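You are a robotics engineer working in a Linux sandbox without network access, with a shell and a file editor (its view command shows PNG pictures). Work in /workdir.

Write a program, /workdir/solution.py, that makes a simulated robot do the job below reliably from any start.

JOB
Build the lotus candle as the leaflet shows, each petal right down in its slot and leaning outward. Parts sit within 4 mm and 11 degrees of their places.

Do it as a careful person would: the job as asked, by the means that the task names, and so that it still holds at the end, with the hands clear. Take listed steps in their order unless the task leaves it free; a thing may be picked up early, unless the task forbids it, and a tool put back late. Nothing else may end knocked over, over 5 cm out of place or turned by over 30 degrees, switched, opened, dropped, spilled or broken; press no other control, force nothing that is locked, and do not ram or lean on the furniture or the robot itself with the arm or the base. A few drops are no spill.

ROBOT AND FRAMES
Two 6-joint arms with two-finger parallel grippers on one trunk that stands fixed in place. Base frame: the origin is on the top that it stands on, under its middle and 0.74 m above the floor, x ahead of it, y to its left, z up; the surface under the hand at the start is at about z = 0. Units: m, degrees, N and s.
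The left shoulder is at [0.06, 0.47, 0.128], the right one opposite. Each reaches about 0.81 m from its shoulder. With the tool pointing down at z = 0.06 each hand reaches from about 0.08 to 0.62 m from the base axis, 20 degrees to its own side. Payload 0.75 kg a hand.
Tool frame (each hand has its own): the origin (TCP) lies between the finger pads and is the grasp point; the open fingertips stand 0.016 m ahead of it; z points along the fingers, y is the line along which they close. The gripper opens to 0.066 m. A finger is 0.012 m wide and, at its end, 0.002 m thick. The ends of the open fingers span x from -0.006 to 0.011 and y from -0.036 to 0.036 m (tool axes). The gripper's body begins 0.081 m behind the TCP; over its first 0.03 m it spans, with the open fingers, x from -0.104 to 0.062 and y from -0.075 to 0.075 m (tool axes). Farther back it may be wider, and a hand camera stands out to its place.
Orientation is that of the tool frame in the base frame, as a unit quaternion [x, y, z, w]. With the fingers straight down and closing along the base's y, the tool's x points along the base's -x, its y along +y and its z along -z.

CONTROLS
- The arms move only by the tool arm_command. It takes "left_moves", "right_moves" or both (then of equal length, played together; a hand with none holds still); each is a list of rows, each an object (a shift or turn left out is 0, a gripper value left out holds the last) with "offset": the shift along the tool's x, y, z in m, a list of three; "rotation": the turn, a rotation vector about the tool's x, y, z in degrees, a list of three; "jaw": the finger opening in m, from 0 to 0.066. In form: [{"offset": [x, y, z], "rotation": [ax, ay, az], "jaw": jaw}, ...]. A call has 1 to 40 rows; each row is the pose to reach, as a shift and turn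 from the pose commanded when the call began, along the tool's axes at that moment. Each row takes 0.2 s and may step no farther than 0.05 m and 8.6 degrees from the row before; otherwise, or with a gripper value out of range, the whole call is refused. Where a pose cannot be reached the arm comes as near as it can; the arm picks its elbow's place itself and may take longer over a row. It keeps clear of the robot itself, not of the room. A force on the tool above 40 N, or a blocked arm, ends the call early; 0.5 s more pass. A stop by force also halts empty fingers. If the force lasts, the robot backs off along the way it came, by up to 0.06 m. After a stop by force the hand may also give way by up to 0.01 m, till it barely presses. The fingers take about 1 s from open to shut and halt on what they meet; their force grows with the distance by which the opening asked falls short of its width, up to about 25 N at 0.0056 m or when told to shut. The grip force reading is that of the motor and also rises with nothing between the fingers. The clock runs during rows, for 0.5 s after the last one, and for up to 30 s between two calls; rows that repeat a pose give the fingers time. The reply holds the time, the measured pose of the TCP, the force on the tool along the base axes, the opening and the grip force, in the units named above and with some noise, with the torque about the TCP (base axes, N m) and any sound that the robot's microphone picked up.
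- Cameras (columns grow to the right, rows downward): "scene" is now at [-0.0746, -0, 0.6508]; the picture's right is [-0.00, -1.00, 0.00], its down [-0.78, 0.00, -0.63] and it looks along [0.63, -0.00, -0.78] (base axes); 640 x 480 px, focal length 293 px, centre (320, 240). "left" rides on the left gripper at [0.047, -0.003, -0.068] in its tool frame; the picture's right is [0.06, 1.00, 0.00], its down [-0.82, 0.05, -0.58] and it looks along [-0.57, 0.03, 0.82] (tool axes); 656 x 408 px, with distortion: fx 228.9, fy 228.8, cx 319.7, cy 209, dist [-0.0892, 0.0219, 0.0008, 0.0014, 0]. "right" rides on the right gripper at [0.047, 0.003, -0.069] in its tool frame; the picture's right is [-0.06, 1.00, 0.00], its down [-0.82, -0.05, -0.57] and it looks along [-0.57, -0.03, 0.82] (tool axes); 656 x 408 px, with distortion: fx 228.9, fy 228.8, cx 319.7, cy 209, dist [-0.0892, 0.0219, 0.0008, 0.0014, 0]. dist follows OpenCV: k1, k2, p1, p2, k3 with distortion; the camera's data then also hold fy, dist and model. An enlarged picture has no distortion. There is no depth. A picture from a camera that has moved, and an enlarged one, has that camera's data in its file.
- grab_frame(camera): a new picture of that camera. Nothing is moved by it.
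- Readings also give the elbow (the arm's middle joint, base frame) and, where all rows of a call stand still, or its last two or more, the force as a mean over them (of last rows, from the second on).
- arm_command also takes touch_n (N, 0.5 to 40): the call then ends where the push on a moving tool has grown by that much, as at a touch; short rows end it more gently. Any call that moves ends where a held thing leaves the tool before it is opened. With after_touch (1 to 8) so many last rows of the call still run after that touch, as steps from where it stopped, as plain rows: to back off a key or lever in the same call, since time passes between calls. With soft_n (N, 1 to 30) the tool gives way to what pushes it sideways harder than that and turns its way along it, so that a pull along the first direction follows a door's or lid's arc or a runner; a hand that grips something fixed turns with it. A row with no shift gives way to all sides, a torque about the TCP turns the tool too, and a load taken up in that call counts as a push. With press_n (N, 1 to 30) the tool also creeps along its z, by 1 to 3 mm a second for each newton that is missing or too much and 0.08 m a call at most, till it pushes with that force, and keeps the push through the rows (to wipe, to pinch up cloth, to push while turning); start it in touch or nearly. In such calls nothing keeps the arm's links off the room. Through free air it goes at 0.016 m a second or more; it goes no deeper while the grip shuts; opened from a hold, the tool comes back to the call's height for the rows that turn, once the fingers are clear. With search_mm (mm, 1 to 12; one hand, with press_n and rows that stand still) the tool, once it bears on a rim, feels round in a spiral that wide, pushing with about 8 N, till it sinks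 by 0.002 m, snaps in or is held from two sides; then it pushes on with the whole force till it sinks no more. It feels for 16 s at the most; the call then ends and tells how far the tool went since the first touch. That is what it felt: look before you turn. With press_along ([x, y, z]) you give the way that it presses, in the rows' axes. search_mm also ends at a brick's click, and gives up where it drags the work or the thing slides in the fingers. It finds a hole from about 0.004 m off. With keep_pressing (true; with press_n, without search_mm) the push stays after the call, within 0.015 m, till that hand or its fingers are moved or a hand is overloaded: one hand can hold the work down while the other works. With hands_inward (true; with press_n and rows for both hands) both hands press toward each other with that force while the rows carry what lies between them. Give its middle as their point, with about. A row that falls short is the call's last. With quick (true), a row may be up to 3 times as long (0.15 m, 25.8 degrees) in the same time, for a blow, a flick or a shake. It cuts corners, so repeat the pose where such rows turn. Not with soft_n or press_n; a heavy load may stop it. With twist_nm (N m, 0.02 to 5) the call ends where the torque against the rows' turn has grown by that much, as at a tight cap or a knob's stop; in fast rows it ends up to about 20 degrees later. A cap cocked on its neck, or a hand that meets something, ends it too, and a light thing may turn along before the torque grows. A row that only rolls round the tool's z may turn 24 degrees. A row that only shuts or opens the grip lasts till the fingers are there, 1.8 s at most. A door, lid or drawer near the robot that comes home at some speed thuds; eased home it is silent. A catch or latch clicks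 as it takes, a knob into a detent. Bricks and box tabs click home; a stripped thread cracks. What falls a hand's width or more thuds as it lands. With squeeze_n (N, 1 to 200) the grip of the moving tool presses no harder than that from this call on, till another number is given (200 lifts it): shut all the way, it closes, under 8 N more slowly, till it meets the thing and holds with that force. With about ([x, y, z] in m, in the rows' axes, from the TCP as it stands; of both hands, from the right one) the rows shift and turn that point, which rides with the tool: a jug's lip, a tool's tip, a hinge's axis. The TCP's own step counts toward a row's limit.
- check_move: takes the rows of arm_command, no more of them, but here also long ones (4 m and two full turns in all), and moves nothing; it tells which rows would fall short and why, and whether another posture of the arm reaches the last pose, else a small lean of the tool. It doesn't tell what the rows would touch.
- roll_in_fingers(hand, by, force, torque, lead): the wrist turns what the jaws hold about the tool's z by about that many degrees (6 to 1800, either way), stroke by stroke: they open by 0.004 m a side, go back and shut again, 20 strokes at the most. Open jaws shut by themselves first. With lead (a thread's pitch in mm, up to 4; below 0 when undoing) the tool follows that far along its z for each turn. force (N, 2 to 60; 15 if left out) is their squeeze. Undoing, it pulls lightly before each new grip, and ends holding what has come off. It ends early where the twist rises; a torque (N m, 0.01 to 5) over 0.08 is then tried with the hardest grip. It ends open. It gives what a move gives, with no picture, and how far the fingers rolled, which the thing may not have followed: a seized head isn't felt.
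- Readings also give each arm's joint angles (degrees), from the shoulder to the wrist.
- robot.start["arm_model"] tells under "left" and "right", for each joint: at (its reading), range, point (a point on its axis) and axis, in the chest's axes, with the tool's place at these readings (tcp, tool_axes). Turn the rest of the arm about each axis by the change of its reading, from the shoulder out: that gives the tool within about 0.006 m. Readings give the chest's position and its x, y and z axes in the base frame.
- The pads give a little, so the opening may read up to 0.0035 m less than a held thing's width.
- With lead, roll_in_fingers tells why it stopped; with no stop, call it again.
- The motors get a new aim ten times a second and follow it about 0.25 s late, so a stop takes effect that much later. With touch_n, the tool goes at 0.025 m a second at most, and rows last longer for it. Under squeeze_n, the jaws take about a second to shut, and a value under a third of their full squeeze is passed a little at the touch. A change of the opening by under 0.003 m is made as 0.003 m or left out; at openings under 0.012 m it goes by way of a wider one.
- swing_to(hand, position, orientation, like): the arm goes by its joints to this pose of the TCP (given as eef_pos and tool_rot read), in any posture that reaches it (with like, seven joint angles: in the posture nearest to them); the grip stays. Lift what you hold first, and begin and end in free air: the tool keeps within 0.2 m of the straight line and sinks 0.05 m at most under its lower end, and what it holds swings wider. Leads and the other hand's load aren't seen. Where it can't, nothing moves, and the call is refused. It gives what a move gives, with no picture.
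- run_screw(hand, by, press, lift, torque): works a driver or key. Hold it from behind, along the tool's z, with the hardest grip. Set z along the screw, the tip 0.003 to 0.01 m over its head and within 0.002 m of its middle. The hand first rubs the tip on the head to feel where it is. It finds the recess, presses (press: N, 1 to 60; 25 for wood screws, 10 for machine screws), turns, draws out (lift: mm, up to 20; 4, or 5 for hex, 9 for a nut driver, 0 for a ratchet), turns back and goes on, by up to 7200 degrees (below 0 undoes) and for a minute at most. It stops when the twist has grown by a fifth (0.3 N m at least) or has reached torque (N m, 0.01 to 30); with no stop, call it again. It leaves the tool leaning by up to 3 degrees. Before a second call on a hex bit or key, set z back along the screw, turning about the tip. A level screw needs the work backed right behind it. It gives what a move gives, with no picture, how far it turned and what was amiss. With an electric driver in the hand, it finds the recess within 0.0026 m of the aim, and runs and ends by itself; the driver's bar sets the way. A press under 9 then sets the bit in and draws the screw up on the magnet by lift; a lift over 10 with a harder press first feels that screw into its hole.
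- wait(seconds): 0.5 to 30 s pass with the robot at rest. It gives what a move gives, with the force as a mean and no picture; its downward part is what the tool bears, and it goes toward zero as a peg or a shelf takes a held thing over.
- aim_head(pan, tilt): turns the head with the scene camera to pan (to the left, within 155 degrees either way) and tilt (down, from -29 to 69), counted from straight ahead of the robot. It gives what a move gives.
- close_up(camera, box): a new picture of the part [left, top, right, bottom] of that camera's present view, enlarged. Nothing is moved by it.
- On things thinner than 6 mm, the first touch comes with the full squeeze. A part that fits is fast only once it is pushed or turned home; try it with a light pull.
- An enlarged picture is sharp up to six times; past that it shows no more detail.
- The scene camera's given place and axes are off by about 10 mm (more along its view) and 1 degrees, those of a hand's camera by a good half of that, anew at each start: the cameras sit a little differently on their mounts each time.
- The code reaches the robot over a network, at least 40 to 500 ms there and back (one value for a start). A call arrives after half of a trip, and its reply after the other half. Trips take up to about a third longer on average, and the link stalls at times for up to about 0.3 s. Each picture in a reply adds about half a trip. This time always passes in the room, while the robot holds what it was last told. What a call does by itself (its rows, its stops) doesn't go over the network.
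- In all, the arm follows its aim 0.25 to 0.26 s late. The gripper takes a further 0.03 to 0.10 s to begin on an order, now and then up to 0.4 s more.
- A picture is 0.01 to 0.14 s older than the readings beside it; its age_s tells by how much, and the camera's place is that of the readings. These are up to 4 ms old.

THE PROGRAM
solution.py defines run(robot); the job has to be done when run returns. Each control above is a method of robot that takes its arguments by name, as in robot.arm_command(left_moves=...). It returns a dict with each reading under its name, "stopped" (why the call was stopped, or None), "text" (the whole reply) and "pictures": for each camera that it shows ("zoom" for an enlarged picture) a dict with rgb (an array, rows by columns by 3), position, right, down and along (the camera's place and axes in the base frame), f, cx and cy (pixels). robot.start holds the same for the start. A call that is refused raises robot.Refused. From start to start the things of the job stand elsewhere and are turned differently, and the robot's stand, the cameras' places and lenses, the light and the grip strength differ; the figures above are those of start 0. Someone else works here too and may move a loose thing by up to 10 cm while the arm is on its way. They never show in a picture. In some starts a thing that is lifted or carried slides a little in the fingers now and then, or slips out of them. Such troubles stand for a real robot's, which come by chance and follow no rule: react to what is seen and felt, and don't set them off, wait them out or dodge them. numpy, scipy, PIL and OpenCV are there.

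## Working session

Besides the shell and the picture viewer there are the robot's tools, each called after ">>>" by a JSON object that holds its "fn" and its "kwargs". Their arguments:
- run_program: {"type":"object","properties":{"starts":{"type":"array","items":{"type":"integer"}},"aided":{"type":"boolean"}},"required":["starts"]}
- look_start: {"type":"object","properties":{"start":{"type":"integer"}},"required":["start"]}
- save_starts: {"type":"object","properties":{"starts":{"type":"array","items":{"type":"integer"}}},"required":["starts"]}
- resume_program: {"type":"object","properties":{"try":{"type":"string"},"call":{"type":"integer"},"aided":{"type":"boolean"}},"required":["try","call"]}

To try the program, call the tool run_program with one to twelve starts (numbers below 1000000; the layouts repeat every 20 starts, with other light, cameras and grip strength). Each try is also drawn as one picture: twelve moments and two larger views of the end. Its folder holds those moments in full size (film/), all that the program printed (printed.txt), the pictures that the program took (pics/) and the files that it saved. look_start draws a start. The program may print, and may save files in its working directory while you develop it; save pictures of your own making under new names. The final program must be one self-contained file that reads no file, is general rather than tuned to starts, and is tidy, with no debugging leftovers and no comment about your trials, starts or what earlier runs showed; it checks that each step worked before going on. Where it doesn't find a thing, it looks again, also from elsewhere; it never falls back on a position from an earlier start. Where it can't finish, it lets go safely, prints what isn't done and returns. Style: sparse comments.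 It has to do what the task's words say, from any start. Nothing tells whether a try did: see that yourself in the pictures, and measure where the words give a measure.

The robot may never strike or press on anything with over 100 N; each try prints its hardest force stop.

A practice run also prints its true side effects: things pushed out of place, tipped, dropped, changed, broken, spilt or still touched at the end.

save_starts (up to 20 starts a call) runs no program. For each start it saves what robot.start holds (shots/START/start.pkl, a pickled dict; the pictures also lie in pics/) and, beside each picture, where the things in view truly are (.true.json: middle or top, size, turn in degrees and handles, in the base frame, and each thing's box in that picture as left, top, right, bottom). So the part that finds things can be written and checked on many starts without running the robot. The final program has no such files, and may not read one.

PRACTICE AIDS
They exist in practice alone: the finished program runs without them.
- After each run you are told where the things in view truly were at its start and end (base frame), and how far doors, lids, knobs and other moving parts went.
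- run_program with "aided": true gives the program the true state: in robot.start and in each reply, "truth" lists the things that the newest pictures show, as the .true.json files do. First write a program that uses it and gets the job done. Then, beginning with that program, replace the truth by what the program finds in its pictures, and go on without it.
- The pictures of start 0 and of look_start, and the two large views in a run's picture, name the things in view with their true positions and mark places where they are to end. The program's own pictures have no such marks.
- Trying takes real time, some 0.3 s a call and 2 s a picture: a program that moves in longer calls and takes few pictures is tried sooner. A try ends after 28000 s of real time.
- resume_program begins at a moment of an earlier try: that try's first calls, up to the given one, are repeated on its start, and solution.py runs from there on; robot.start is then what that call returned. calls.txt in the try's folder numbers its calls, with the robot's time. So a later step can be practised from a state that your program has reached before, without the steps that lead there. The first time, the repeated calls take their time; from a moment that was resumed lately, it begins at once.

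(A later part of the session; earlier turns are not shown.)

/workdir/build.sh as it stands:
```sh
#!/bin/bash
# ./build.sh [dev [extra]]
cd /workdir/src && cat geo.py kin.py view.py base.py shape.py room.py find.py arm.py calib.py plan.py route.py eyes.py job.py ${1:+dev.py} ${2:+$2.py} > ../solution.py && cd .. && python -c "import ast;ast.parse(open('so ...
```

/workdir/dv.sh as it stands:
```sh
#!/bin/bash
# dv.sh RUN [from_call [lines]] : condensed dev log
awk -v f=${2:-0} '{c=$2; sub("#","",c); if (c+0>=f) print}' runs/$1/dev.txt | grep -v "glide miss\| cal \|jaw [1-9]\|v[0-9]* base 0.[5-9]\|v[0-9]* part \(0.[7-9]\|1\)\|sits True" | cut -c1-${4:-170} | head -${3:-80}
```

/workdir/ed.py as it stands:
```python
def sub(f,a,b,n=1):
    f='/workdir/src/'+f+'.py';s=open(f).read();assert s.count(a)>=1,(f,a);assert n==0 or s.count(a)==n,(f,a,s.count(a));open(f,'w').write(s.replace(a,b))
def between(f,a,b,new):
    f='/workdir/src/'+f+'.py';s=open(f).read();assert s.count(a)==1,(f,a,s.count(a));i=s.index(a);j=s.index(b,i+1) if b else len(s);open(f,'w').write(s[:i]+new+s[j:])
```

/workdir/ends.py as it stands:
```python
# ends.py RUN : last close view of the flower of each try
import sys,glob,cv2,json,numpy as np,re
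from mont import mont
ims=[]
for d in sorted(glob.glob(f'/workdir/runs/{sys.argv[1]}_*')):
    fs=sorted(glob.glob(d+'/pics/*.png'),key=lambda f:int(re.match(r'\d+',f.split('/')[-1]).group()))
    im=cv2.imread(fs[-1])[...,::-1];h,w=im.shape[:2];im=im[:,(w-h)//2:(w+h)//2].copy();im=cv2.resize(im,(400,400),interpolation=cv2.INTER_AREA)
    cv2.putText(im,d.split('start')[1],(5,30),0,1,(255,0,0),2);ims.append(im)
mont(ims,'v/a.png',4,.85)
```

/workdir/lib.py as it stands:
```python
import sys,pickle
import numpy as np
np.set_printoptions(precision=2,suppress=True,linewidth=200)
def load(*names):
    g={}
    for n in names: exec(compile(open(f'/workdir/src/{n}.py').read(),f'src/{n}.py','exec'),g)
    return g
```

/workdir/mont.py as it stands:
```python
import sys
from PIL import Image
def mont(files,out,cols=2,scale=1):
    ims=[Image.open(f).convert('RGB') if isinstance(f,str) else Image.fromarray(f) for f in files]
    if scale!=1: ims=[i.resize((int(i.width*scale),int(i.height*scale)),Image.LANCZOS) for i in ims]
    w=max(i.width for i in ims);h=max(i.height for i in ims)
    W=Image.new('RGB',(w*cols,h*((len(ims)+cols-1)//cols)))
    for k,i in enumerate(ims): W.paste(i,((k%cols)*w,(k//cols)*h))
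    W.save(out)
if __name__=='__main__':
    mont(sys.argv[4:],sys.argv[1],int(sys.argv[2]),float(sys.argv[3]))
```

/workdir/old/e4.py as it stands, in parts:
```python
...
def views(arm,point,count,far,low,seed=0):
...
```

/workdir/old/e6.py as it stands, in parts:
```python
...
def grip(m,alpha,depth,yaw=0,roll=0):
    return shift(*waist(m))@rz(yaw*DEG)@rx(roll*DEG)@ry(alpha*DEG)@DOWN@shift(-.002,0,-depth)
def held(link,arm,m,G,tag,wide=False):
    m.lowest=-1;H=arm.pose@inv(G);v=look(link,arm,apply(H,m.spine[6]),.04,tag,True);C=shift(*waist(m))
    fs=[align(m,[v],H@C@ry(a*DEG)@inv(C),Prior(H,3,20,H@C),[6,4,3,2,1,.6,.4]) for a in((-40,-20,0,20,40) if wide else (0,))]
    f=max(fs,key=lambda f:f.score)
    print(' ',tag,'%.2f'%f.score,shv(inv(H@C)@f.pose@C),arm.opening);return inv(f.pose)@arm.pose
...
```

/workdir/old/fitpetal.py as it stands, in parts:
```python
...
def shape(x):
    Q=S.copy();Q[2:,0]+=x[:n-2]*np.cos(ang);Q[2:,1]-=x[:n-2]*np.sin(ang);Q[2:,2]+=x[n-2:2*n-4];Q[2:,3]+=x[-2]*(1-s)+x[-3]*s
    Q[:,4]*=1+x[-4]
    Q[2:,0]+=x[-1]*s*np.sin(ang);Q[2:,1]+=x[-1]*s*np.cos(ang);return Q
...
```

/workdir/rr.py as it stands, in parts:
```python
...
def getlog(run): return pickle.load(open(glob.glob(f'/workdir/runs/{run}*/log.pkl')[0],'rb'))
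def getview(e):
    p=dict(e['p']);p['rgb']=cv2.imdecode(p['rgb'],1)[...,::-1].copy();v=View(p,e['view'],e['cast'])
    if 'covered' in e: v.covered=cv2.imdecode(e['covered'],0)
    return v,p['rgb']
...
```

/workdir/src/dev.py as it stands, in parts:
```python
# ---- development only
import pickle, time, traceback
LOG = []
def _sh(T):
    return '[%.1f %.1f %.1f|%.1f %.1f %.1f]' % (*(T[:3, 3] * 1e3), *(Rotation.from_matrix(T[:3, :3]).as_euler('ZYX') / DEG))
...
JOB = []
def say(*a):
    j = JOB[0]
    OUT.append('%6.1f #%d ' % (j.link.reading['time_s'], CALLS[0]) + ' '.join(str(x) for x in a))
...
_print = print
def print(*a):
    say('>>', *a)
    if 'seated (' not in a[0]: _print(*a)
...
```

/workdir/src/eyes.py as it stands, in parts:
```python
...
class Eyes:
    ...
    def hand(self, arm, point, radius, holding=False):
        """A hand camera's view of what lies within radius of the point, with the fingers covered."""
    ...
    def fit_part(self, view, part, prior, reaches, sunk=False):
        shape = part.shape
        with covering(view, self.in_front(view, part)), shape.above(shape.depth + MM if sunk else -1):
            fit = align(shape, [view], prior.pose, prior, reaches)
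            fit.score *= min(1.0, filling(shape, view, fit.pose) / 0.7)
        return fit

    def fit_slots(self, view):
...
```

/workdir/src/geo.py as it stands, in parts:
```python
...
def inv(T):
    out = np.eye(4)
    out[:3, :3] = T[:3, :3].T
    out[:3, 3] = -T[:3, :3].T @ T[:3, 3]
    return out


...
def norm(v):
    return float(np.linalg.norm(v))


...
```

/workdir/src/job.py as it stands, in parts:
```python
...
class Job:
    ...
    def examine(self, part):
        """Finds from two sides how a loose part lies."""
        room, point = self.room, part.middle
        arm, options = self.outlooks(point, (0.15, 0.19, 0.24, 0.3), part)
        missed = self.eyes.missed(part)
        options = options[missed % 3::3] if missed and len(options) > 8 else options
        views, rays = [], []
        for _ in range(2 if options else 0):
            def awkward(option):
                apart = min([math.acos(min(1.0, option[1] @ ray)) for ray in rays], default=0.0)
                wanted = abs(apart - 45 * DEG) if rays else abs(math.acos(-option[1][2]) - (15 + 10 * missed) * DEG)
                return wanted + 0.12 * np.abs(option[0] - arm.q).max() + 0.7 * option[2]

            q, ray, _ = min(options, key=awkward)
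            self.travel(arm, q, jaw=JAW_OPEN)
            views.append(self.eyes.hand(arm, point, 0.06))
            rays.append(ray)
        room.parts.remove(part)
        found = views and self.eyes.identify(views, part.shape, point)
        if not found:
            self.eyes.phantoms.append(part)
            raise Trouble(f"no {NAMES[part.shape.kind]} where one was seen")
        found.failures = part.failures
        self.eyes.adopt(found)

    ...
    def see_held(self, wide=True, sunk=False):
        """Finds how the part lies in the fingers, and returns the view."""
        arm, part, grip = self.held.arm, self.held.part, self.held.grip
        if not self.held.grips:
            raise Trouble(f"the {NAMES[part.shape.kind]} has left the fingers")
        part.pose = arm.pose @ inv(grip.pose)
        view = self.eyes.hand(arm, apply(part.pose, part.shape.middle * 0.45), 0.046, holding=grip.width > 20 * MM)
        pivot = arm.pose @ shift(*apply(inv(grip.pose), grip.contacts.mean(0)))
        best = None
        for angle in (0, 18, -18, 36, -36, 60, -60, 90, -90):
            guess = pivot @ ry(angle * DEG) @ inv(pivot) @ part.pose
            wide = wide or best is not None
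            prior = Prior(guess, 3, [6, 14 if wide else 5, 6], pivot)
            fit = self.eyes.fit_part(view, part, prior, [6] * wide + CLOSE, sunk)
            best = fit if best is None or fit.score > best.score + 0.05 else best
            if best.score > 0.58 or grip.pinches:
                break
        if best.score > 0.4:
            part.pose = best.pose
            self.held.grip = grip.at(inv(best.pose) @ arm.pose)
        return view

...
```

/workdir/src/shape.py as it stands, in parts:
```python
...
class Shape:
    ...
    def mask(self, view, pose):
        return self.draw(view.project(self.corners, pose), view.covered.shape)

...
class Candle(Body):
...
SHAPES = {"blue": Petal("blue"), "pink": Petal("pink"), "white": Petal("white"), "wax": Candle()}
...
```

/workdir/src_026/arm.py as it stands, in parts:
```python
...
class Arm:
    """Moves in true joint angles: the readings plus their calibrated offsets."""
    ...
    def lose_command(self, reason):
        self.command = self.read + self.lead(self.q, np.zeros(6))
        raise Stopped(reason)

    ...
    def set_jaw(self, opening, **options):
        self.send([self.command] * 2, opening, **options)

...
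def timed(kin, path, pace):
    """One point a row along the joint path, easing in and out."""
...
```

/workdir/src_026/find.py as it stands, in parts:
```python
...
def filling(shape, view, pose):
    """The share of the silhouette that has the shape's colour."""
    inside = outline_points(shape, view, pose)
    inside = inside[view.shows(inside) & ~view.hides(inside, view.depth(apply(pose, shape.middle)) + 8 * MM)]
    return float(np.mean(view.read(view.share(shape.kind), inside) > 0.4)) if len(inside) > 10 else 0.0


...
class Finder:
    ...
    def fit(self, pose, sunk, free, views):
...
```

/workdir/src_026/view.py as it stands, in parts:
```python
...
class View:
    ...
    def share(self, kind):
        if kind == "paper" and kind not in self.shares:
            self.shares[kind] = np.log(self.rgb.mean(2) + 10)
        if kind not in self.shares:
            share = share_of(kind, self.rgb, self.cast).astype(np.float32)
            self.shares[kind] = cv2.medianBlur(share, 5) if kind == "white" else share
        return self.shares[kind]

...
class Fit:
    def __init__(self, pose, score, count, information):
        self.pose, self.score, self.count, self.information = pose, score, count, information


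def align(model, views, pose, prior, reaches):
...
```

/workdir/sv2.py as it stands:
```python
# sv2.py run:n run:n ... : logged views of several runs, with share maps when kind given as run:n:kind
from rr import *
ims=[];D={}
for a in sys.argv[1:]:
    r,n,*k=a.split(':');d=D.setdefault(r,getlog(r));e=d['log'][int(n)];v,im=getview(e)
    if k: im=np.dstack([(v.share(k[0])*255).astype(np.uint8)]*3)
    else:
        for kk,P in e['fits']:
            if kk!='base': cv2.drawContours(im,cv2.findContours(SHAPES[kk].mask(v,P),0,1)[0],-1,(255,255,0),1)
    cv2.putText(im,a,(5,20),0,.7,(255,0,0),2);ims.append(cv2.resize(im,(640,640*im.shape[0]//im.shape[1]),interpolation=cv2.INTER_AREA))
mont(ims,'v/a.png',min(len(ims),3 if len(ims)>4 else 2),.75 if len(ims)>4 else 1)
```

```bash
cd /workdir && python sv2.py 032_start70:37 032_start70:38 032_start71:30 032_start71:31 032_start71:32 032_start71:33 032_start71:34 032_start71:35 032_start71:36; ./dv.sh 032_start71 81 30
```

```text
 166.2 #81    part_at 1.00
 166.2 #81    wick v28 85.5 [179.2 -139.1 15.5|91.4 86.8 89.5]
 166.2 #81    wick v29 5.0 [179.2 -139.1 15.5|91.4 86.8 89.5]
 166.2 #81    wick v28 5.0 [249.9 -136.9 15.5|91.4 86.8 -90.5]
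 166.2 #81    wick v29 1.8 [249.9 -136.9 15.5|91.4 86.8 -90.5]
 166.2 #81 identify 0s [28, 29] ('[179.2 -139.1 15.5|91.4 86.8 89.5]', False)
 166.2 #81 plan 29s w31 right L [179.2 -139.1 15.5|91.8 71.8 89.9]->('table', ('wax', 0)) p-59 k0.0 c1.5 open13
 209.1 #87   jaw 0.0 -> 29.4
 210.9 #89 lay [160.0 0.0 0.5|90.0 0.0 0.0]
 244.3 #92   v32 part 0.55 n73 [-0.2 -0.1 0.3|-0.0 -0.1 -2.6]
 244.3 #92   v32 part 0.48 n73 [-0.2 -0.1 0.3|0.4 -1.2 -0.6]
 244.3 #92   v32 part 0.55 n73 [-0.1 -0.1 0.2|-0.0 -0.1 -2.1]
 244.3 #92   v32 part 0.29 n28 [0.8 -0.9 1.4|-0.2 -31.7 0.3]
 244.3 #92   v32 part 0.25 n75 [1.7 0.1 -1.3|0.9 11.6 -0.2]
 244.3 #92 lay [160.0 0.0 0.5|120.0 0.0 0.0]
 275.2 #97 plan 1s w31 right L [160.0 0.0 0.0|120.0 0.0 0.0]->('wax', 0) p-10 k0.0 c0.0 open13
 283.3 #100   v34 part 0.11 n76 [-4.5 4.2 -0.9|0.5 -0.1 -0.4]
 283.3 #100 >> The candle is not as expected; looking again.
 283.3 #100 examine 
 291.8 #104    part_at 0.99
 291.8 #104    wick v35 5.0 [168.4 -27.8 15.5|29.8 76.4 -90.0]
 291.8 #104    wick v36 5.0 [168.4 -27.8 15.5|29.8 76.4 -90.0]
 291.8 #104    wick v35 0.0 [133.2 33.5 15.5|29.8 76.4 90.0]
 291.8 #104    wick v36 1.8 [133.2 33.5 15.5|29.8 76.4 90.0]
 291.8 #104 identify 1s [35, 36] ('[168.4 -27.8 15.5|29.8 76.4 -90.0]', False)
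 291.8 #104 plan 1s w31 left L [168.4 -27.8 15.5|-150.2 58.6 90.0]->('wax', 0) p-50 k0.0 c2.5 open13
 314.8 #113   jaw 0.0 -> 29.1
 317.2 #115 seat ('wax', 0)
 333.1 #118 DROP
 334.3 #119 CALL arm_command None ['heard: thud']
```

View /workdir/v/a.png

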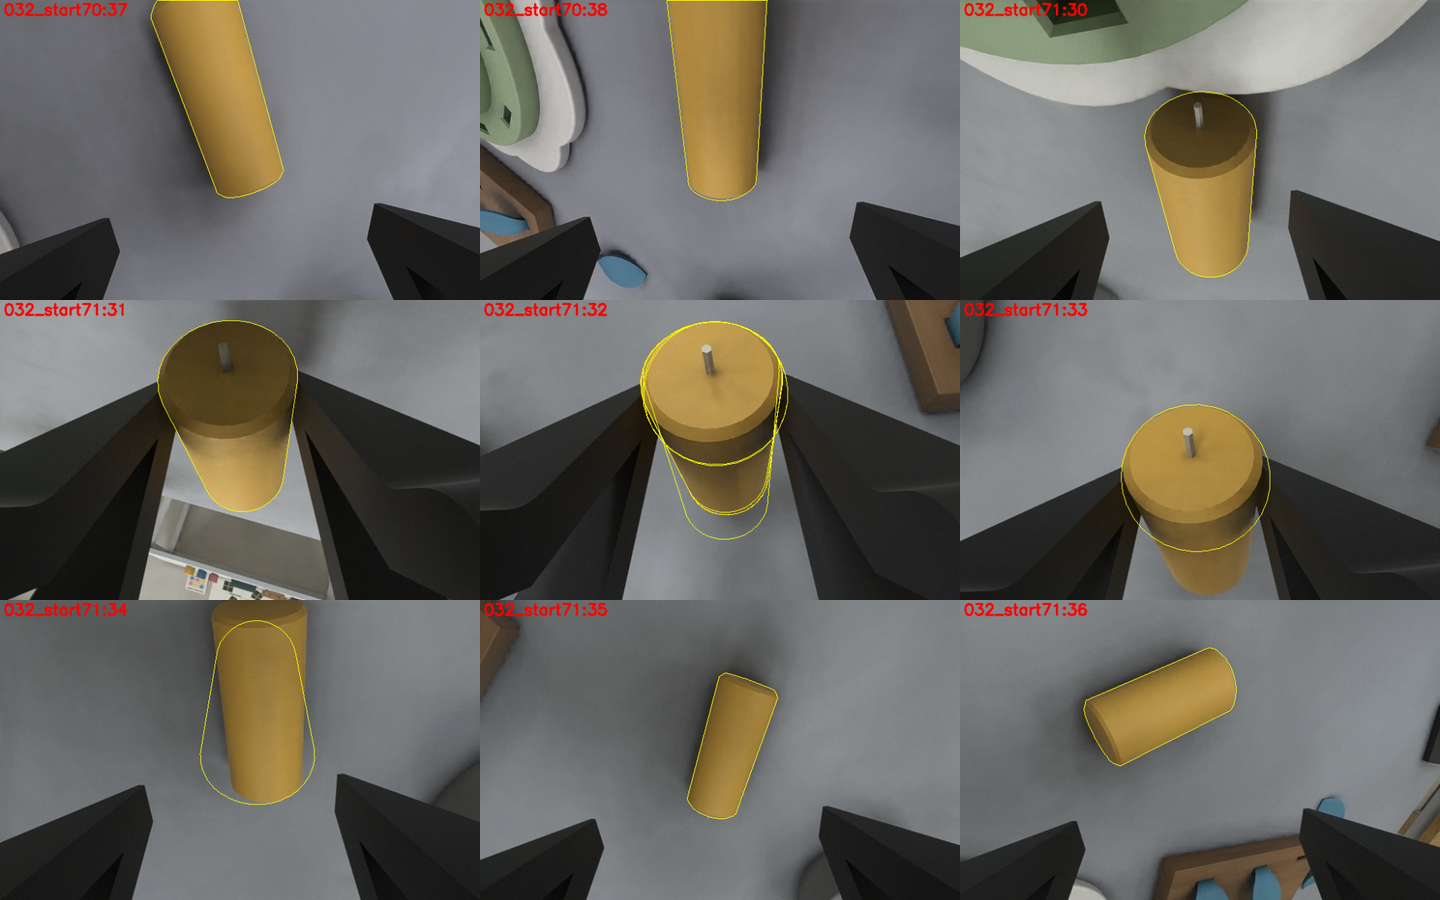

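```bash
cd /workdir && grep -E "v3[123] " runs/032_start71/dev.txt; grep -h -A14 "seat ('wax'" runs/025_start4[0-5]/dev.txt runs/028_start6[0-4]/dev.txt | grep " part " | awk '{print $5,$6}' | tr '\n' ';'; cat rr.py
```

```text
 210.9 #89   v31 part 0.84 n73 [1.0 1.1 -0.3|-0.1 -0.0 1.7]
 244.3 #92   v32 part 0.55 n73 [-0.2 -0.1 0.3|-0.0 -0.1 -2.6]
 244.3 #92   v32 part 0.48 n73 [-0.2 -0.1 0.3|0.4 -1.2 -0.6]
 244.3 #92   v32 part 0.55 n73 [-0.1 -0.1 0.2|-0.0 -0.1 -2.1]
 244.3 #92   v32 part 0.29 n28 [0.8 -0.9 1.4|-0.2 -31.7 0.3]
 244.3 #92   v32 part 0.25 n75 [1.7 0.1 -1.3|0.9 11.6 -0.2]
 244.3 #92   v32 part 0.71 n72 [1.6 -0.9 2.9|-2.1 -41.5 2.4]
 269.6 #94   v33 part 0.77 n73 [0.1 -0.2 3.4|-1.0 0.4 0.3]
0.83 n75;0.83 n75;0.81 n75;0.81 n75;0.82 n74;0.83 n75;0.65 n54;0.93 n55;0.83 n76;0.83 n75;0.83 n75;0.69 n54;0.93 n54;0.84 n74;0.85 n75;0.65 n54;0.94 n54;0.80 n75;0.80 n76;0.67 n55;0.93 n54;0.83 n76;0.82 n76;0.56 n55;0.61 n56;0.67 n55;0.93 n54;0.82 n76;0.81 n74;0.84 n74;0.82 n74;0.67 n52;0.91 n54;0.79 n76;0.79 n76;0.61 n56;0.87 n55;0.80 n76;0.80 n76;0.61 n54;0.93 n54;0.84 n76;0.82 n76;0.64 n55;0.93 n55;0.85 n71;0.83 n72;0.65 n51;0.84 n57;# helpers: rebuild room/arms from a logged run
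from lib import *
import glob,collections,time
globals().update(load('geo','kin','view','base','shape','room','find','arm','calib','plan','route','eyes'))
from mont import mont
def getlog(run): return pickle.load(open(glob.glob(f'/workdir/runs/{run}*/log.pkl')[0],'rb'))
def getview(e):
    p=dict(e['p']);p['rgb']=cv2.imdecode(p['rgb'],1)[...,::-1].copy();v=View(p,e['view'],e['cast'])
    if 'covered' in e: v.covered=cv2.imdecode(e['covered'],0)
    return v,p['rgb']
class R: pass
def mkarms(s,d=None):
    r=R();r.start=pickle.load(open(f'/workdir/shots/{s%20}/start.pkl','rb'));link=Link(r);arms=[Arm(link,h) for h in('left','right')]
    if d:
        for a in arms: a.offset,a.mount,a.cast=d['arms'][a.side][:3]
    return arms
def mkroom(e,arms):
    room=Room([a.kin.shoulder*[1,1,0] for a in arms]);room.base,room.racks,room.leaflet=e['base'],list(e['racks']),e['leaflet'];room.clutter=0.
    for k,P,rk,sl,ex in e['parts']:
        p=Part(SHAPES[k],P,rk);p.slot,p.examined=sl,ex;room.parts.append(p)
    return room
def sh(T): return '[%.1f %.1f %.1f|%.1f %.1f %.1f]' % (*(T[:3, 3] * 1e3), *(Rotation.from_matrix(T[:3, :3]).as_euler('ZYX') / DEG))
```

```bash
cd /workdir && python - <<'E'
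from ed import *
sub('job','''            views.append(self.eyes.hand(arm, point, 0.06))''','''            views.append(self.eyes.hand(arm, point, 0.09 if part.shape.kind == "wax" else 0.06))''')
sub('job','''            best = fit if best is None or fit.score > best.score + 0.05 else best
''','''            best = fit if best is None or fit.score * fit.area > 1.1 * best.score * best.area else best
''')
sub('eyes','''            fit.score *= min(1.0, filling(shape, view, fit.pose) / 0.7)
''','''            fit.score *= min(1.0, filling(shape, view, fit.pose) / 0.7)
            fit.area = view.share(shape.kind)[shape.mask(view, fit.pose) > view.covered].sum()
''')
sub('view','''        self.pose, self.score, self.count, self.information = pose, score, count, information
''','''        self.pose, self.score, self.count, self.information = pose, score, count, information
        self.area = 0.0
''')
E
cat > t44.py <<'E'
from rr import *
d=getlog('032_start71'); e=d['log'][32]; v,_=getview(e)
for k,P in e['fits']:
    print(v.share(k)[SHAPES[k].mask(v,P)>v.covered].sum())
E
python t44.py
cat > src/x3.py <<'E'


# ---- experiment: let the candle fall into the finished flower
_follow = Arm.follow
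X = {}
def xfollow(self, *legs, **k):
    j = JOB[0]
    if not X:
        rng = X['rng'] = np.random.default_rng(int(abs(sum(j.link.robot.start['left_eef_pos'])) * 1e6))
        X['at'] = {18: int(rng.choice([0, 0, 1]))}
    n = len(j.room.seated)
    if j.held and j.held.arm is self and j.seating_now is not None:
        j.seating_now += 1
        if X['at'].get(n) == j.seating_now - 1:
            k = X['at'].pop(n)
            pts = []
            for path, pace in legs: pts += timed(self.kin, [pts[-1] if pts else self.q] + list(path), pace)
            _follow(self, (pts[:max(int(len(pts) * X['rng'].uniform(.4, 1)), 1)], min(l[1] for l in legs)))
            P = self.pose @ inv(j.held.grip.pose)
            _print('DROP', j.held.part.shape.kind, n, 'leg', k, np.round(P[:3, 3] * 1e3), 'from base %.0f' % (norm((P - j.room.base)[:2, 3]) * 1e3))
            say('DROP'); self.set_jaw(j.held.grip.opening); self.set_jaw(0.0)
            self.lose_command('dropped')
    return _follow(self, *legs, **k)
Arm.follow = xfollow
Job.seating_now = None
_seat = Job.seat
def xseat(self, *a):
    self.seating_now = 0
    try: return _seat(self, *a)
    finally: self.seating_now = None
Job.seat = xseat
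_wc = Candle.wick_contrast
def wc(self, v, T):
    r = _wc(self, v, T); say('   wick v%d %.1f' % (v.n, r), _sh(T)); return r
Candle.wick_contrast = wc
E
sed -i 's/^import pickle, time, traceback/import pickle, time, traceback, warnings\nwarnings.simplefilter("ignore")/' src/dev.py
./build.sh dev x3
```

```text
33453.016
33369.53
33435.25
27643.004
32959.523
27705.693
2780 solution.py
```

```bash
cd /workdir && python - <<'E'
from ed import *
sub('job','''fit.score * fit.area > 1.1 * best.score * best.area else''','''fit.score * fit.area ** 2 > 1.1 * best.score * best.area ** 2 else''')
E
./build.sh dev x3
```

```text
2780 solution.py
```

>>> {"fn": "run_program", "kwargs": {"starts": [96,82,74,75,77,78,79,80]}}

```text
start 96: the program ran to its end; ended at 1124 s after 598 calls; force stops 0; side effects: none; picture: runs/033_start96/film.png
truly, at the start (base frame, m): lotus base middle [0.35, -0.088, 0.026], turned -99.0 degrees; lotus petal middle [0.221, 0.233, 0.035], turned -75.0 degrees; lotus petal middle [0.239, 0.166, 0.035], turned -75.0 degrees; lotus petal middle [0.258, 0.098, 0.035], turned -75.0 degrees; lotus petal middle [0.288, 0.252, 0.035], turned -75.0 degrees; lotus petal middle [0.307, 0.184, 0.035], turned -75.0 degrees; lotus petal middle [0.325, 0.117, 0.035], turned -75.0 degrees; lotus petal middle [0.569, 0.14, 0.002], turned -134.0 degrees; lotus petal middle [0.388, 0.153, 0.035], turned -75.0 degrees; lotus petal middle [0.243, -0.302, 0.039], turned -86.0 degrees; lotus petal middle [0.248, -0.372, 0.039], turned -86.0 degrees; lotus petal middle [0.195, -0.476, 0.002], turned 158.0 degrees; lotus petal middle [0.313, -0.297, 0.039], turned -86.0 degrees; lotus petal middle [0.318, -0.367, 0.039], turned -86.0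 degrees; lotus petal middle [0.322, -0.437, 0.039], turned -86.0 degrees; lotus petal middle [0.376, -0.284, 0.038], turned -86.0 degrees
truly, at the end (base frame, m): lotus base middle [0.35, -0.088, 0.026], turned -99.0 degrees; lotus petal middle [0.397, -0.012, 0.04], turned -32.0 degrees; lotus petal middle [0.426, -0.135, 0.04], turned -122.0 degrees; lotus petal middle [0.437, -0.068, 0.04], turned -77.0 degrees; lotus petal middle [0.263, -0.109, 0.04], turned 103.0 degrees; lotus petal middle [0.329, -0.001, 0.04], turned 13.0 degrees; lotus petal middle [0.371, -0.175, 0.04], turned -167.0 degrees; lotus petal middle [0.303, -0.164, 0.04], turned 148.0 degrees; lotus petal middle [0.274, -0.041, 0.04], turned 58.0 degrees; lotus petal middle [0.388, -0.042, 0.057], turned -39.0 degrees; lotus petal middle [0.291, -0.079, 0.057], turned 81.0 degrees; lotus petal middle [0.329, -0.032, 0.057], turned 21.0 degrees; lotus petal middle [0.371, -0.144, 0.057], turned -159.0 degrees; lotus petal middle [0.409, -0.097, 0.057], turned -99.0 degrees; lotus petal middle [0.312, -0.135, 0.057], turned 141.0 degrees; lotus petal middle [0.377, -0.069, 0.069], turned -54.0 degrees
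Trouble: out of the right arm's reach
The pink petal is not as expected; looking again.
Trouble: stopped in row 5 (right hand): the held thing left the tool; the commanded pose is now the measured one
The lotus candle is built.
time 1122 calls 598 seated 19

start 82: the program ran to its end; ended at 1463 s after 662 calls; force stops 0; side effects: none; picture: runs/033_start82/film.png
truly, at the start (base frame, m): lotus base middle [0.311, -0.083, 0.026], turned -95.0 degrees; lotus petal middle [0.253, 0.236, 0.035], turned -89.0 degrees; lotus petal middle [0.254, 0.166, 0.035], turned -89.0 degrees; lotus petal middle [0.255, 0.096, 0.035], turned -89.0 degrees; lotus petal middle [0.349, 0.36, 0.002], turned -65.0 degrees; lotus petal middle [0.324, 0.167, 0.035], turned -89.0 degrees; lotus petal middle [0.325, 0.097, 0.035], turned -89.0 degrees; lotus petal middle [0.443, 0.228, 0.002], turned -3.0 degrees; lotus petal middle [0.394, 0.116, 0.035], turned -89.0 degrees; lotus petal middle [0.286, -0.265, 0.039], turned -86.0 degrees; lotus petal middle [0.29, -0.335, 0.039], turned -86.0 degrees; lotus petal middle [0.157, -0.344, 0.002], turned -111.0 degrees; lotus petal middle [0.356, -0.26, 0.039], turned -86.0 degrees; lotus petal middle [0.36, -0.33, 0.039], turned -86.0 degrees; lotus petal middle [0.364, -0.4, 0.039], turned -86.0 degrees; lotus petal middle [0.418, -0.248, 0.038], turned -86.0 degrees
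truly, at the end (base frame, m): lotus base middle [0.311, -0.083, 0.026], turned -95.0 degrees; lotus petal middle [0.284, 0.002, 0.04], turned 18.0 degrees; lotus petal middle [0.271, -0.163, 0.04], turned 153.0 degrees; lotus petal middle [0.397, -0.056, 0.04], turned -72.0 degrees; lotus petal middle [0.339, -0.168, 0.04], turned -162.0 degrees; lotus petal middle [0.231, -0.043, 0.04], turned 63.0 degrees; lotus petal middle [0.226, -0.11, 0.04], turned 108.0 degrees; lotus petal middle [0.391, -0.124, 0.04], turned -117.0 degrees; lotus petal middle [0.353, -0.004, 0.04], turned -27.0 degrees; lotus petal middle [0.345, -0.034, 0.057], turned -35.0 degrees; lotus petal middle [0.251, -0.078, 0.057], turned 85.0 degrees; lotus petal middle [0.286, -0.029, 0.057], turned 25.0 degrees; lotus petal middle [0.337, -0.137, 0.057], turned -155.0 degrees; lotus petal middle [0.277, -0.132, 0.057], turned 145.0 degrees; lotus petal middle [0.371, -0.088, 0.057], turned -95.0 degrees; lotus petal middle [0.333, -0.108, 0.069], turned -140.0 degrees
Trouble: the right arm fell short
DROP wax 18 leg 0 [295. -86. 138.] from base 16
Trouble: dropped
The lotus candle is built.
time 1458 calls 662 seated 19

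start 74: the program ran to its end; ended at 1163 s after 546 calls; force stops 0; side effects: none; picture: runs/033_start74/film.png
truly, at the start (base frame, m): lotus base middle [0.356, 0.019, 0.026], turned -86.0 degrees; lotus petal middle [0.276, 0.33, 0.035], turned -90.0 degrees; lotus petal middle [0.276, 0.26, 0.035], turned -90.0 degrees; lotus petal middle [0.276, 0.19, 0.035], turned -90.0 degrees; lotus petal middle [0.373, 0.395, 0.002], turned -115.0 degrees; lotus petal middle [0.346, 0.26, 0.035], turned -90.0 degrees; lotus petal middle [0.346, 0.19, 0.035], turned -90.0 degrees; lotus petal middle [0.564, 0.315, 0.002], turned -56.0 degrees; lotus petal middle [0.416, 0.207, 0.035], turned -90.0 degrees; lotus petal middle [0.2, -0.189, 0.039], turned -93.0 degrees; lotus petal middle [0.196, -0.258, 0.039], turned -93.0 degrees; lotus petal middle [0.192, -0.328, 0.039], turned -93.0 degrees; lotus petal middle [0.27, -0.192, 0.039], turned -93.0 degrees; lotus petal middle [0.266, -0.262, 0.039], turned -93.0 degrees; lotus petal middle [0.262, -0.332, 0.039], turned -93.0 degrees; lotus petal middle [0.334, -0.187, 0.038], turned -93.0 degrees
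truly, at the end (base frame, m): lotus base middle [0.356, 0.019, 0.026], turned -86.0 degrees; lotus petal middle [0.316, 0.099, 0.04], turned 27.0 degrees; lotus petal middle [0.276, -0.021, 0.04], turned 117.0 degrees; lotus petal middle [0.385, 0.104, 0.04], turned -18.0 degrees; lotus petal middle [0.441, -0.009, 0.04], turned -108.0 degrees; lotus petal middle [0.397, -0.061, 0.04], turned -153.0 degrees; lotus petal middle [0.271, 0.048, 0.04], turned 72.0 degrees; lotus petal middle [0.329, -0.066, 0.04], turned 162.0 degrees; lotus petal middle [0.436, 0.059, 0.04], turned -63.0 degrees; lotus petal middle [0.296, 0.015, 0.057], turned 94.0 degrees; lotus petal middle [0.382, 0.073, 0.057], turned -26.0 degrees; lotus petal middle [0.39, -0.03, 0.057], turned -146.0 degrees; lotus petal middle [0.33, -0.035, 0.057], turned 154.0 degrees; lotus petal middle [0.323, 0.069, 0.057], turned 34.0 degrees; lotus petal middle [0.416, 0.024, 0.057], turned -86.0 degrees; lotus petal middle [0.331, 0.041, 0.069], turned 49.0 degrees
DROP wax 18 leg 1 [354.  20.  89.] from base 1
Trouble: dropped
The lotus candle is built.
time 1158 calls 546 seated 19

start 75: the program ran to its end; ended at 1121 s after 592 calls; force stops 0; side effects: none; picture: runs/033_start75/film.png
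truly, at the start (base frame, m): lotus base middle [0.29, -0.05, 0.026], turned -98.0 degrees; lotus petal middle [0.179, 0.286, 0.017], turned -80.0 degrees; lotus petal middle [0.226, 0.21, 0.035], turned -90.0 degrees; lotus petal middle [0.226, 0.14, 0.035], turned -90.0 degrees; lotus petal middle [0.281, 0.383, 0.002], turned -20.0 degrees; lotus petal middle [0.296, 0.21, 0.035], turned -90.0 degrees; lotus petal middle [0.296, 0.14, 0.035], turned -90.0 degrees; lotus petal middle [0.477, 0.284, 0.002], turned -104.0 degrees; lotus petal middle [0.366, 0.157, 0.035], turned -90.0 degrees; lotus petal middle [0.177, -0.288, 0.002], turned -168.0 degrees; lotus petal middle [0.23, -0.348, 0.039], turned -91.0 degrees; lotus petal middle [0.071, -0.237, 0.002], turned 27.0 degrees; lotus petal middle [0.301, -0.279, 0.039], turned -91.0 degrees; lotus petal middle [0.3, -0.349, 0.039], turned -91.0 degrees; lotus petal middle [0.299, -0.419, 0.039], turned -91.0 degrees; lotus petal middle [0.364, -0.271, 0.038], turned -91.0 degrees
truly, at the end (base frame, m): lotus base middle [0.29, -0.05, 0.026], turned -98.0 degrees; lotus petal middle [0.213, -0.005, 0.04], turned 59.0 degrees; lotus petal middle [0.267, 0.037, 0.04], turned 14.0 degrees; lotus petal middle [0.313, -0.136, 0.04], turned -166.0 degrees; lotus petal middle [0.367, -0.095, 0.04], turned -121.0 degrees; lotus petal middle [0.377, -0.028, 0.04], turned -76.0 degrees; lotus petal middle [0.336, 0.027, 0.04], turned -31.0 degrees; lotus petal middle [0.245, -0.127, 0.04], turned 149.0 degrees; lotus petal middle [0.203, -0.072, 0.04], turned 104.0 degrees; lotus petal middle [0.253, -0.097, 0.057], turned 142.0 degrees; lotus petal middle [0.327, -0.002, 0.057], turned -38.0 degrees; lotus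 petal middle [0.268, 0.006, 0.057], turned 22.0 degrees; lotus petal middle [0.312, -0.105, 0.057], turned -158.0 degrees; lotus petal middle [0.231, -0.041, 0.057], turned 82.0 degrees; lotus petal middle [0.349, -0.059, 0.057], turned -98.0 degrees; lotus petal middle [0.316, -0.03, 0.069], turned -53.0 degrees
The blue petal is not as expected; looking again.
DROP wax 18 leg 1 [292. -46.  83.] from base 6
Trouble: dropped
The lotus candle is built.
time 1119 calls 592 seated 19

start 77: the program ran to its end; ended at 1179 s after 632 calls; force stops 0; side effects: none; picture: runs/033_start77/film.png
truly, at the start (base frame, m): lotus base middle [0.346, -0.11, 0.026], turned -91.0 degrees; lotus petal middle [0.203, 0.217, 0.019], turned -107.0 degrees; lotus petal middle [0.246, 0.15, 0.035], turned -86.0 degrees; lotus petal middle [0.251, 0.08, 0.035], turned -86.0 degrees; lotus petal middle [0.377, 0.345, 0.002], turned 113.0 degrees; lotus petal middle [0.316, 0.155, 0.035], turned -86.0 degrees; lotus petal middle [0.321, 0.085, 0.035], turned -86.0 degrees; lotus petal middle [0.411, 0.202, 0.019], turned 58.0 degrees; lotus petal middle [0.389, 0.107, 0.035], turned -86.0 degrees; lotus petal middle [0.292, -0.313, 0.039], turned -108.0 degrees; lotus petal middle [0.27, -0.38, 0.039], turned -108.0 degrees; lotus petal middle [0.249, -0.447, 0.039], turned -108.0 degrees; lotus petal middle [0.358, -0.335, 0.039], turned -108.0 degrees; lotus petal middle [0.337, -0.401, 0.039], turned -108.0 degrees; lotus petal middle [0.316, -0.468, 0.039], turned -108.0 degrees; lotus petal middle [0.421, -0.345, 0.038], turned -108.0 degrees
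truly, at the end (base frame, m): lotus base middle [0.346, -0.11, 0.026], turned -91.0 degrees; lotus petal middle [0.428, -0.146, 0.04], turned -114.0 degrees; lotus petal middle [0.379, -0.193, 0.04], turned -159.0 degrees; lotus petal middle [0.43, -0.077, 0.04], turned -69.0 degrees; lotus petal middle [0.31, -0.192, 0.04], turned 156.0 degrees; lotus petal middle [0.264, -0.073, 0.04], turned 66.0 degrees; lotus petal middle [0.263, -0.142, 0.04], turned 111.0 degrees; lotus petal middle [0.313, -0.026, 0.04], turned 21.0 degrees; lotus petal middle [0.382, -0.027, 0.04], turned -24.0 degrees; lotus petal middle [0.317, -0.057, 0.057], turned 29.0 degrees; lotus petal middle [0.375, -0.162, 0.057], turned -151.0 degrees; lotus petal middle [0.286, -0.108, 0.057], turned 89.0 degrees; lotus petal middle [0.377, -0.058, 0.057], turned -31.0 degrees; lotus petal middle [0.316, -0.161, 0.057], turned 149.0 degrees; lotus petal middle [0.406, -0.111, 0.057], turned -91.0 degrees; lotus petal middle [0.324, -0.085, 0.069], turned 44.0 degrees
DROP wax 18 leg 1 [ 348. -107.   66.] from base 1
Trouble: dropped
The lotus candle is built.
time 1176 calls 632 seated 19

start 78: the program ran to its end; ended at 1077 s after 594 calls; force stops 0; side effects: none; picture: runs/033_start78/film.png
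truly, at the start (base frame, m): lotus base middle [0.34, -0.114, 0.026], turned -97.0 degrees; lotus petal middle [0.165, 0.225, 0.017], turned -76.0 degrees; lotus petal middle [0.242, 0.184, 0.035], turned -61.0 degrees; lotus petal middle [0.277, 0.123, 0.035], turned -61.0 degrees; lotus petal middle [0.266, 0.329, 0.016], turned 165.0 degrees; lotus petal middle [0.303, 0.218, 0.035], turned -61.0 degrees; lotus petal middle [0.338, 0.157, 0.035], turned -61.0 degrees; lotus petal middle [0.548, 0.183, 0.002], turned -173.0 degrees; lotus petal middle [0.39, 0.207, 0.035], turned -61.0 degrees; lotus petal middle [0.253, -0.336, 0.039], turned -92.0 degrees; lotus petal middle [0.25, -0.406, 0.039], turned -92.0 degrees; lotus petal middle [0.247, -0.476, 0.039], turned -92.0 degrees; lotus petal middle [0.323, -0.339, 0.039], turned -92.0 degrees; lotus petal middle [0.32, -0.409, 0.039], turned -92.0 degrees; lotus petal middle [0.277, -0.549, 0.002], turned -177.0 degrees; lotus petal middle [0.386, -0.333, 0.038], turned -92.0 degrees
truly, at the end (base frame, m): lotus base middle [0.341, -0.114, 0.026], turned -97.0 degrees; lotus petal middle [0.385, -0.036, 0.04], turned -30.0 degrees; lotus petal middle [0.254, -0.137, 0.04], turned 105.0 degrees; lotus petal middle [0.365, -0.2, 0.04], turned -165.0 degrees; lotus petal middle [0.297, -0.192, 0.04], turned 150.0 degrees; lotus petal middle [0.316, -0.028, 0.04], turned 15.0 degrees; lotus petal middle [0.427, -0.09, 0.04], turned -75.0 degrees; lotus petal middle [0.418, -0.158, 0.04], turned -120.0 degrees; lotus petal middle [0.262, -0.07, 0.04], turned 60.0 degrees; lotus petal middle [0.377, -0.066, 0.057], turned -37.0 degrees; lotus petal middle [0.281, -0.106, 0.057], turned 83.0 degrees;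 lotus petal middle [0.304, -0.162, 0.057], turned 143.0 degrees; lotus petal middle [0.364, -0.169, 0.057], turned -157.0 degrees; lotus petal middle [0.4, -0.122, 0.057], turned -97.0 degrees; lotus petal middle [0.317, -0.059, 0.057], turned 23.0 degrees; lotus petal middle [0.321, -0.088, 0.069], turned 38.0 degrees
The blue petal is not as expected; looking again.
The blue petal is not as expected; looking again.
DROP wax 18 leg 1 [ 339. -108.   83.] from base 7
Trouble: dropped
The lotus candle is built.
time 1075 calls 594 seated 19

start 79: the program ran to its end; ended at 2327 s after 999 calls; force stops 0; side effects: lotus heart is still touched; picture: runs/033_start79/film.png
truly, at the start (base frame, m): lotus base middle [0.293, -0.029, 0.026], turned -95.0 degrees; lotus petal middle [0.226, 0.28, 0.035], turned -90.0 degrees; lotus petal middle [0.226, 0.21, 0.035], turned -90.0 degrees; lotus petal middle [0.226, 0.14, 0.035], turned -90.0 degrees; lotus petal middle [0.194, 0.355, 0.002], turned 94.0 degrees; lotus petal middle [0.296, 0.21, 0.035], turned -90.0 degrees; lotus petal middle [0.296, 0.14, 0.035], turned -90.0 degrees; lotus petal middle [0.487, 0.271, 0.002], turned 159.0 degrees; lotus petal middle [0.366, 0.157, 0.035], turned -90.0 degrees; lotus petal middle [0.19, -0.256, 0.002], turned -177.0 degrees; lotus petal middle [0.238, -0.306, 0.039], turned -96.0 degrees; lotus petal middle [0.119, -0.357, 0.002], turned 114.0 degrees; lotus petal middle [0.315, -0.244, 0.039], turned -96.0 degrees; lotus petal middle [0.308, -0.314, 0.039], turned -96.0 degrees; lotus petal middle [0.3, -0.383, 0.039], turned -96.0 degrees; lotus petal middle [0.379, -0.242, 0.038], turned -96.0 degrees
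truly, at the end (base frame, m): lotus base middle [0.293, -0.029, 0.026], turned -95.0 degrees; lotus petal middle [0.379, -0.003, 0.04], turned -73.0 degrees; lotus petal middle [0.319, -0.115, 0.04], turned -163.0 degrees; lotus petal middle [0.267, 0.056, 0.04], turned 17.0 degrees; lotus petal middle [0.373, -0.07, 0.04], turned -118.0 degrees; lotus petal middle [0.334, 0.05, 0.04], turned -28.0 degrees; lotus petal middle [0.214, 0.012, 0.04], turned 62.0 degrees; lotus petal middle [0.252, -0.108, 0.04], turned 152.0 degrees; lotus petal middle [0.208, -0.056, 0.04], turned 107.0 degrees; lotus petal middle [0.353, -0.035, 0.057], turned -95.0 degrees; lotus petal middle [0.328, 0.02, 0.057], turned -35.0 degrees; lotus petal middle [0.258, -0.078, 0.057], turned 145.0 degrees; lotus petal middle [0.233, -0.023, 0.057], turned 85.0 degrees; lotus petal middle [0.268, 0.026, 0.057], turned 25.0 degrees; lotus petal middle [0.319, -0.083, 0.057], turned -155.0 degrees; lotus petal middle [0.319, -0.008, 0.069], turned -50.0 degrees
Trouble: stopped in row 34 (right hand): the held thing left the tool; the commanded pose is now the measured one
DROP wax 18 leg 0 [142. -89. 115.] from base 163
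Trouble: dropped
Trouble: stopped in row 5 (right hand): the held thing left the tool; the commanded pose is now the measured one
Trouble: stopped in row 12 (left hand): the held thing left the tool; the commanded pose is now the measured one
Trouble: no candle where one was seen
Trouble: no candle where one was seen
Trouble: no candle where one was seen
Trouble: no candle where one was seen
Trouble: no candle where one was seen
Trouble: no candle where one was seen
Trouble: no candle where one was seen
Trouble: no candle where one was seen
Trouble: no candle where one was seen
Not seated: candle 1
time 2327 calls 999 seated 18

start 80: the program ran to its end; ended at 1058 s after 572 calls; force stops 0; side effects: none; picture: runs/033_start80/film.png
truly, at the start (base frame, m): lotus base middle [0.342, 0.015, 0.026], turned -94.0 degrees; lotus petal middle [0.224, 0.357, 0.035], turned -99.0 degrees; lotus petal middle [0.212, 0.288, 0.035], turned -99.0 degrees; lotus petal middle [0.201, 0.219, 0.035], turned -99.0 degrees; lotus petal middle [0.321, 0.399, 0.002], turned 84.0 degrees; lotus petal middle [0.281, 0.277, 0.035], turned -99.0 degrees; lotus petal middle [0.27, 0.208, 0.035], turned -99.0 degrees; lotus petal middle [0.497, 0.228, 0.002], turned 56.0 degrees; lotus petal middle [0.342, 0.214, 0.035], turned -99.0 degrees; lotus petal middle [0.188, -0.28, 0.039], turned -57.0 degrees; lotus petal middle [0.226, -0.339, 0.039], turned -57.0 degrees; lotus petal middle [0.264, -0.398, 0.039], turned -57.0 degrees; lotus petal middle [0.247, -0.242, 0.039], turned -57.0 degrees; lotus petal middle [0.285, -0.301, 0.039], turned -57.0 degrees; lotus petal middle [0.323, -0.36, 0.039], turned -57.0 degrees; lotus petal middle [0.295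, -0.201, 0.038], turned -57.0 degrees
truly, at the end (base frame, m): lotus base middle [0.342, 0.015, 0.026], turned -94.0 degrees; lotus petal middle [0.257, -0.013, 0.04], turned 108.0 degrees; lotus petal middle [0.314, 0.1, 0.04], turned 18.0 degrees; lotus petal middle [0.37, -0.07, 0.04], turned -162.0 degrees; lotus petal middle [0.302, -0.065, 0.04], turned 153.0 degrees; lotus petal middle [0.383, 0.095, 0.04], turned -27.0 degrees; lotus petal middle [0.262, 0.055, 0.04], turned 63.0 degrees; lotus petal middle [0.422, -0.025, 0.04], turned -117.0 degrees; lotus petal middle [0.427, 0.043, 0.04], turned -72.0 degrees; lotus petal middle [0.282, 0.02, 0.057], turned 86.0 degrees; lotus petal middle [0.368, -0.039, 0.057], turned -154.0 degrees; lotus petal middle [0.316, 0.069, 0.057], turned 26.0 degrees; lotus petal middle [0.375, 0.065, 0.057], turned -34.0 degrees; lotus petal middle [0.308, -0.034, 0.057], turned 146.0 degrees; lotus petal middle [0.402, 0.011, 0.057], turned -94.0 degrees; lotus petal middle [0.364, -0.01, 0.069], turned -139.0 degrees
DROP wax 18 leg 0 [335.   9. 137.] from base 14
Trouble: dropped
Trouble: no pink petal where one was seen
The lotus candle is built.
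time 1056 calls 572 seated 19
```

```bash
cd /workdir; python ends.py 033; grep -nE "DROP|wick|identify|plan|lay|seat |>>|survey|CALL|search|push|make_room" runs/033_start79/dev.txt | cut -c1-190 | awk '/DROP/{f=1} f' | head -90
```

```text
397:1211.5 #551 DROP
398:1212.8 #552 CALL arm_command None ['heard: thud']
401:1214.5 #553 >> Trouble: dropped
404:1222.2 #563 survey 1s v202 2 waL(119,-65) seated 18
407:1235.8 #567    wick v203 39.1 [128.2 -75.0 16.1|30.4 87.9 -104.7]
408:1235.8 #567    wick v204 5.0 [128.2 -75.0 16.1|30.4 87.9 -104.7]
409:1235.8 #567    wick v203 5.0 [78.2 -25.1 15.5|30.4 87.9 75.3]
410:1235.8 #567    wick v204 0.0 [78.2 -25.1 15.5|30.4 87.9 75.3]
411:1235.8 #567 identify 0s [203, 204] ('[128.2 -75.0 16.1|30.4 87.9 -104.7]', False)
412:1235.8 #567 plan 63s w31 right L [128.2 -75.0 16.1|43.3 73.0 -91.8]->('table', ('wax', 0)) p-130 k0.0 c20.1 open13
413:1235.8 #567 plan 58s w31 right L [128.2 -75.0 16.1|43.3 73.0 -91.8]->('table', ('wax', 0)) p-130 k0.0 c20.1 open13
417:1279.6 #574 lay [140.2 91.0 16.0|150.0 90.0 0.0]
418:1312.1 #575 CALL arm_command stopped in row 5 (right hand): the held thing left the tool; the commanded pose is now the measured one []
419:1312.1 #575 >> Trouble: stopped in row 5 (right hand): the held thing left the tool; the commanded pose is now the measured one
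422:1321.4 #585 survey 1s v209 2 waL(110,16) seated 18
425:1336.8 #589    wick v210 5.0 [98.8 22.1 15.5|64.0 78.7 89.4]
426:1336.8 #589    wick v211 5.0 [98.8 22.1 15.5|64.0 78.7 89.4]
427:1336.8 #589    wick v210 5.0 [162.6 -8.3 15.6|64.0 78.7 -90.6]
428:1336.8 #589    wick v211 129.6 [162.6 -8.3 15.6|64.0 78.7 -90.6]
429:1336.8 #589 identify 1s [210, 211] ('[162.6 -8.3 15.6|64.0 78.7 -90.6]', False)
430:1336.8 #589 plan 66s w31 left L [162.6 -8.3 15.6|-115.3 56.3 90.2]->('table', ('wax', 0)) p-90 k0.0 c20.1 open13
431:1336.8 #589 plan 31s w31 left L [162.6 -8.3 15.6|-115.4 41.3 90.1]->('table', ('wax', 0)) p-70 k0.0 c0.8 open13
444:1387.4 #599 lay [120.0 60.0 0.5|-120.0 0.0 0.0]
445:1421.3 #600 CALL arm_command stopped in row 12 (left hand): the held thing left the tool; the commanded pose is now the measured one ['heard: thud']
446:1421.3 #600 >> Trouble: stopped in row 12 (left hand): the held thing left the tool; the commanded pose is now the measured one
449:1431.8 #610 survey 3s v216 2  seated 18
450:1431.8 #610 plan 0s None
451:1431.8 #610 plan 0s None
452:1431.8 #610 search 
456:1482.2 #628 identify 2s [224, 225] None
457:1482.2 #628 >> Trouble: no candle where one was seen
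460:1499.0 #639 survey 3s v228 2  seated 18
461:1499.0 #639 plan 0s None
462:1499.0 #639 plan 0s None
463:1499.0 #639 search 
467:1552.4 #658 identify 2s [236, 237] None
468:1552.4 #658 >> Trouble: no candle where one was seen
471:1568.5 #669 survey 3s v240 2  seated 18
472:1568.5 #669 plan 0s None
473:1568.5 #669 plan 0s None
474:1568.5 #669 search 
478:1617.1 #687 identify 2s [248, 249] None
479:1617.1 #687 >> Trouble: no candle where one was seen
482:1632.7 #698 survey 3s v252 2  seated 18
483:1632.7 #698 plan 0s None
484:1632.7 #698 plan 0s None
485:1632.7 #698 search 
489:1711.6 #730 identify 2s [264, 265] None
490:1711.6 #730 >> Trouble: no candle where one was seen
493:1722.4 #740 survey 2s v268 2  seated 18
494:1722.4 #740 plan 0s None
495:1722.4 #740 plan 0s None
496:1722.4 #740 search 
500:1768.4 #758 identify 2s [276, 277] None
501:1768.4 #758 >> Trouble: no candle where one was seen
504:1779.1 #768 survey 3s v280 2  seated 18
505:1779.1 #768 plan 0s None
506:1779.1 #768 plan 0s None
507:1779.1 #768 search 
511:1828.7 #786 identify 2s [288, 289] None
512:1828.7 #786 >> Trouble: no candle where one was seen
515:1843.4 #797 survey 3s v292 2  seated 18
516:1843.4 #797 plan 0s None
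517:1843.4 #797 plan 0s None
518:1843.4 #797 search 
522:1891.6 #815 identify 3s [300, 301] None
523:1891.6 #815 >> Trouble: no candle where one was seen
526:1903.6 #825 survey 3s v304 2  seated 18
527:1903.6 #825 plan 0s None
528:1903.6 #825 plan 0s None
529:1903.6 #825 search 
533:1986.8 #857 identify 3s [316, 317] None
534:1986.8 #857 >> Trouble: no candle where one was seen
537:1998.3 #867 survey 5s v320 2  seated 18
538:1998.3 #867 plan 0s None
539:1998.3 #867 plan 0s None
540:1998.3 #867 search 
544:2153.2 #925 identify 3s [344, 345] None
545:2153.2 #925 >> Trouble: no candle where one was seen
548:2164.8 #935 survey 5s v348 2  seated 18
549:2164.8 #935 plan 0s None
550:2164.8 #935 plan 0s None
551:2164.8 #935 search 
552:2326.6 #999 >> Not seated: candle 1
```

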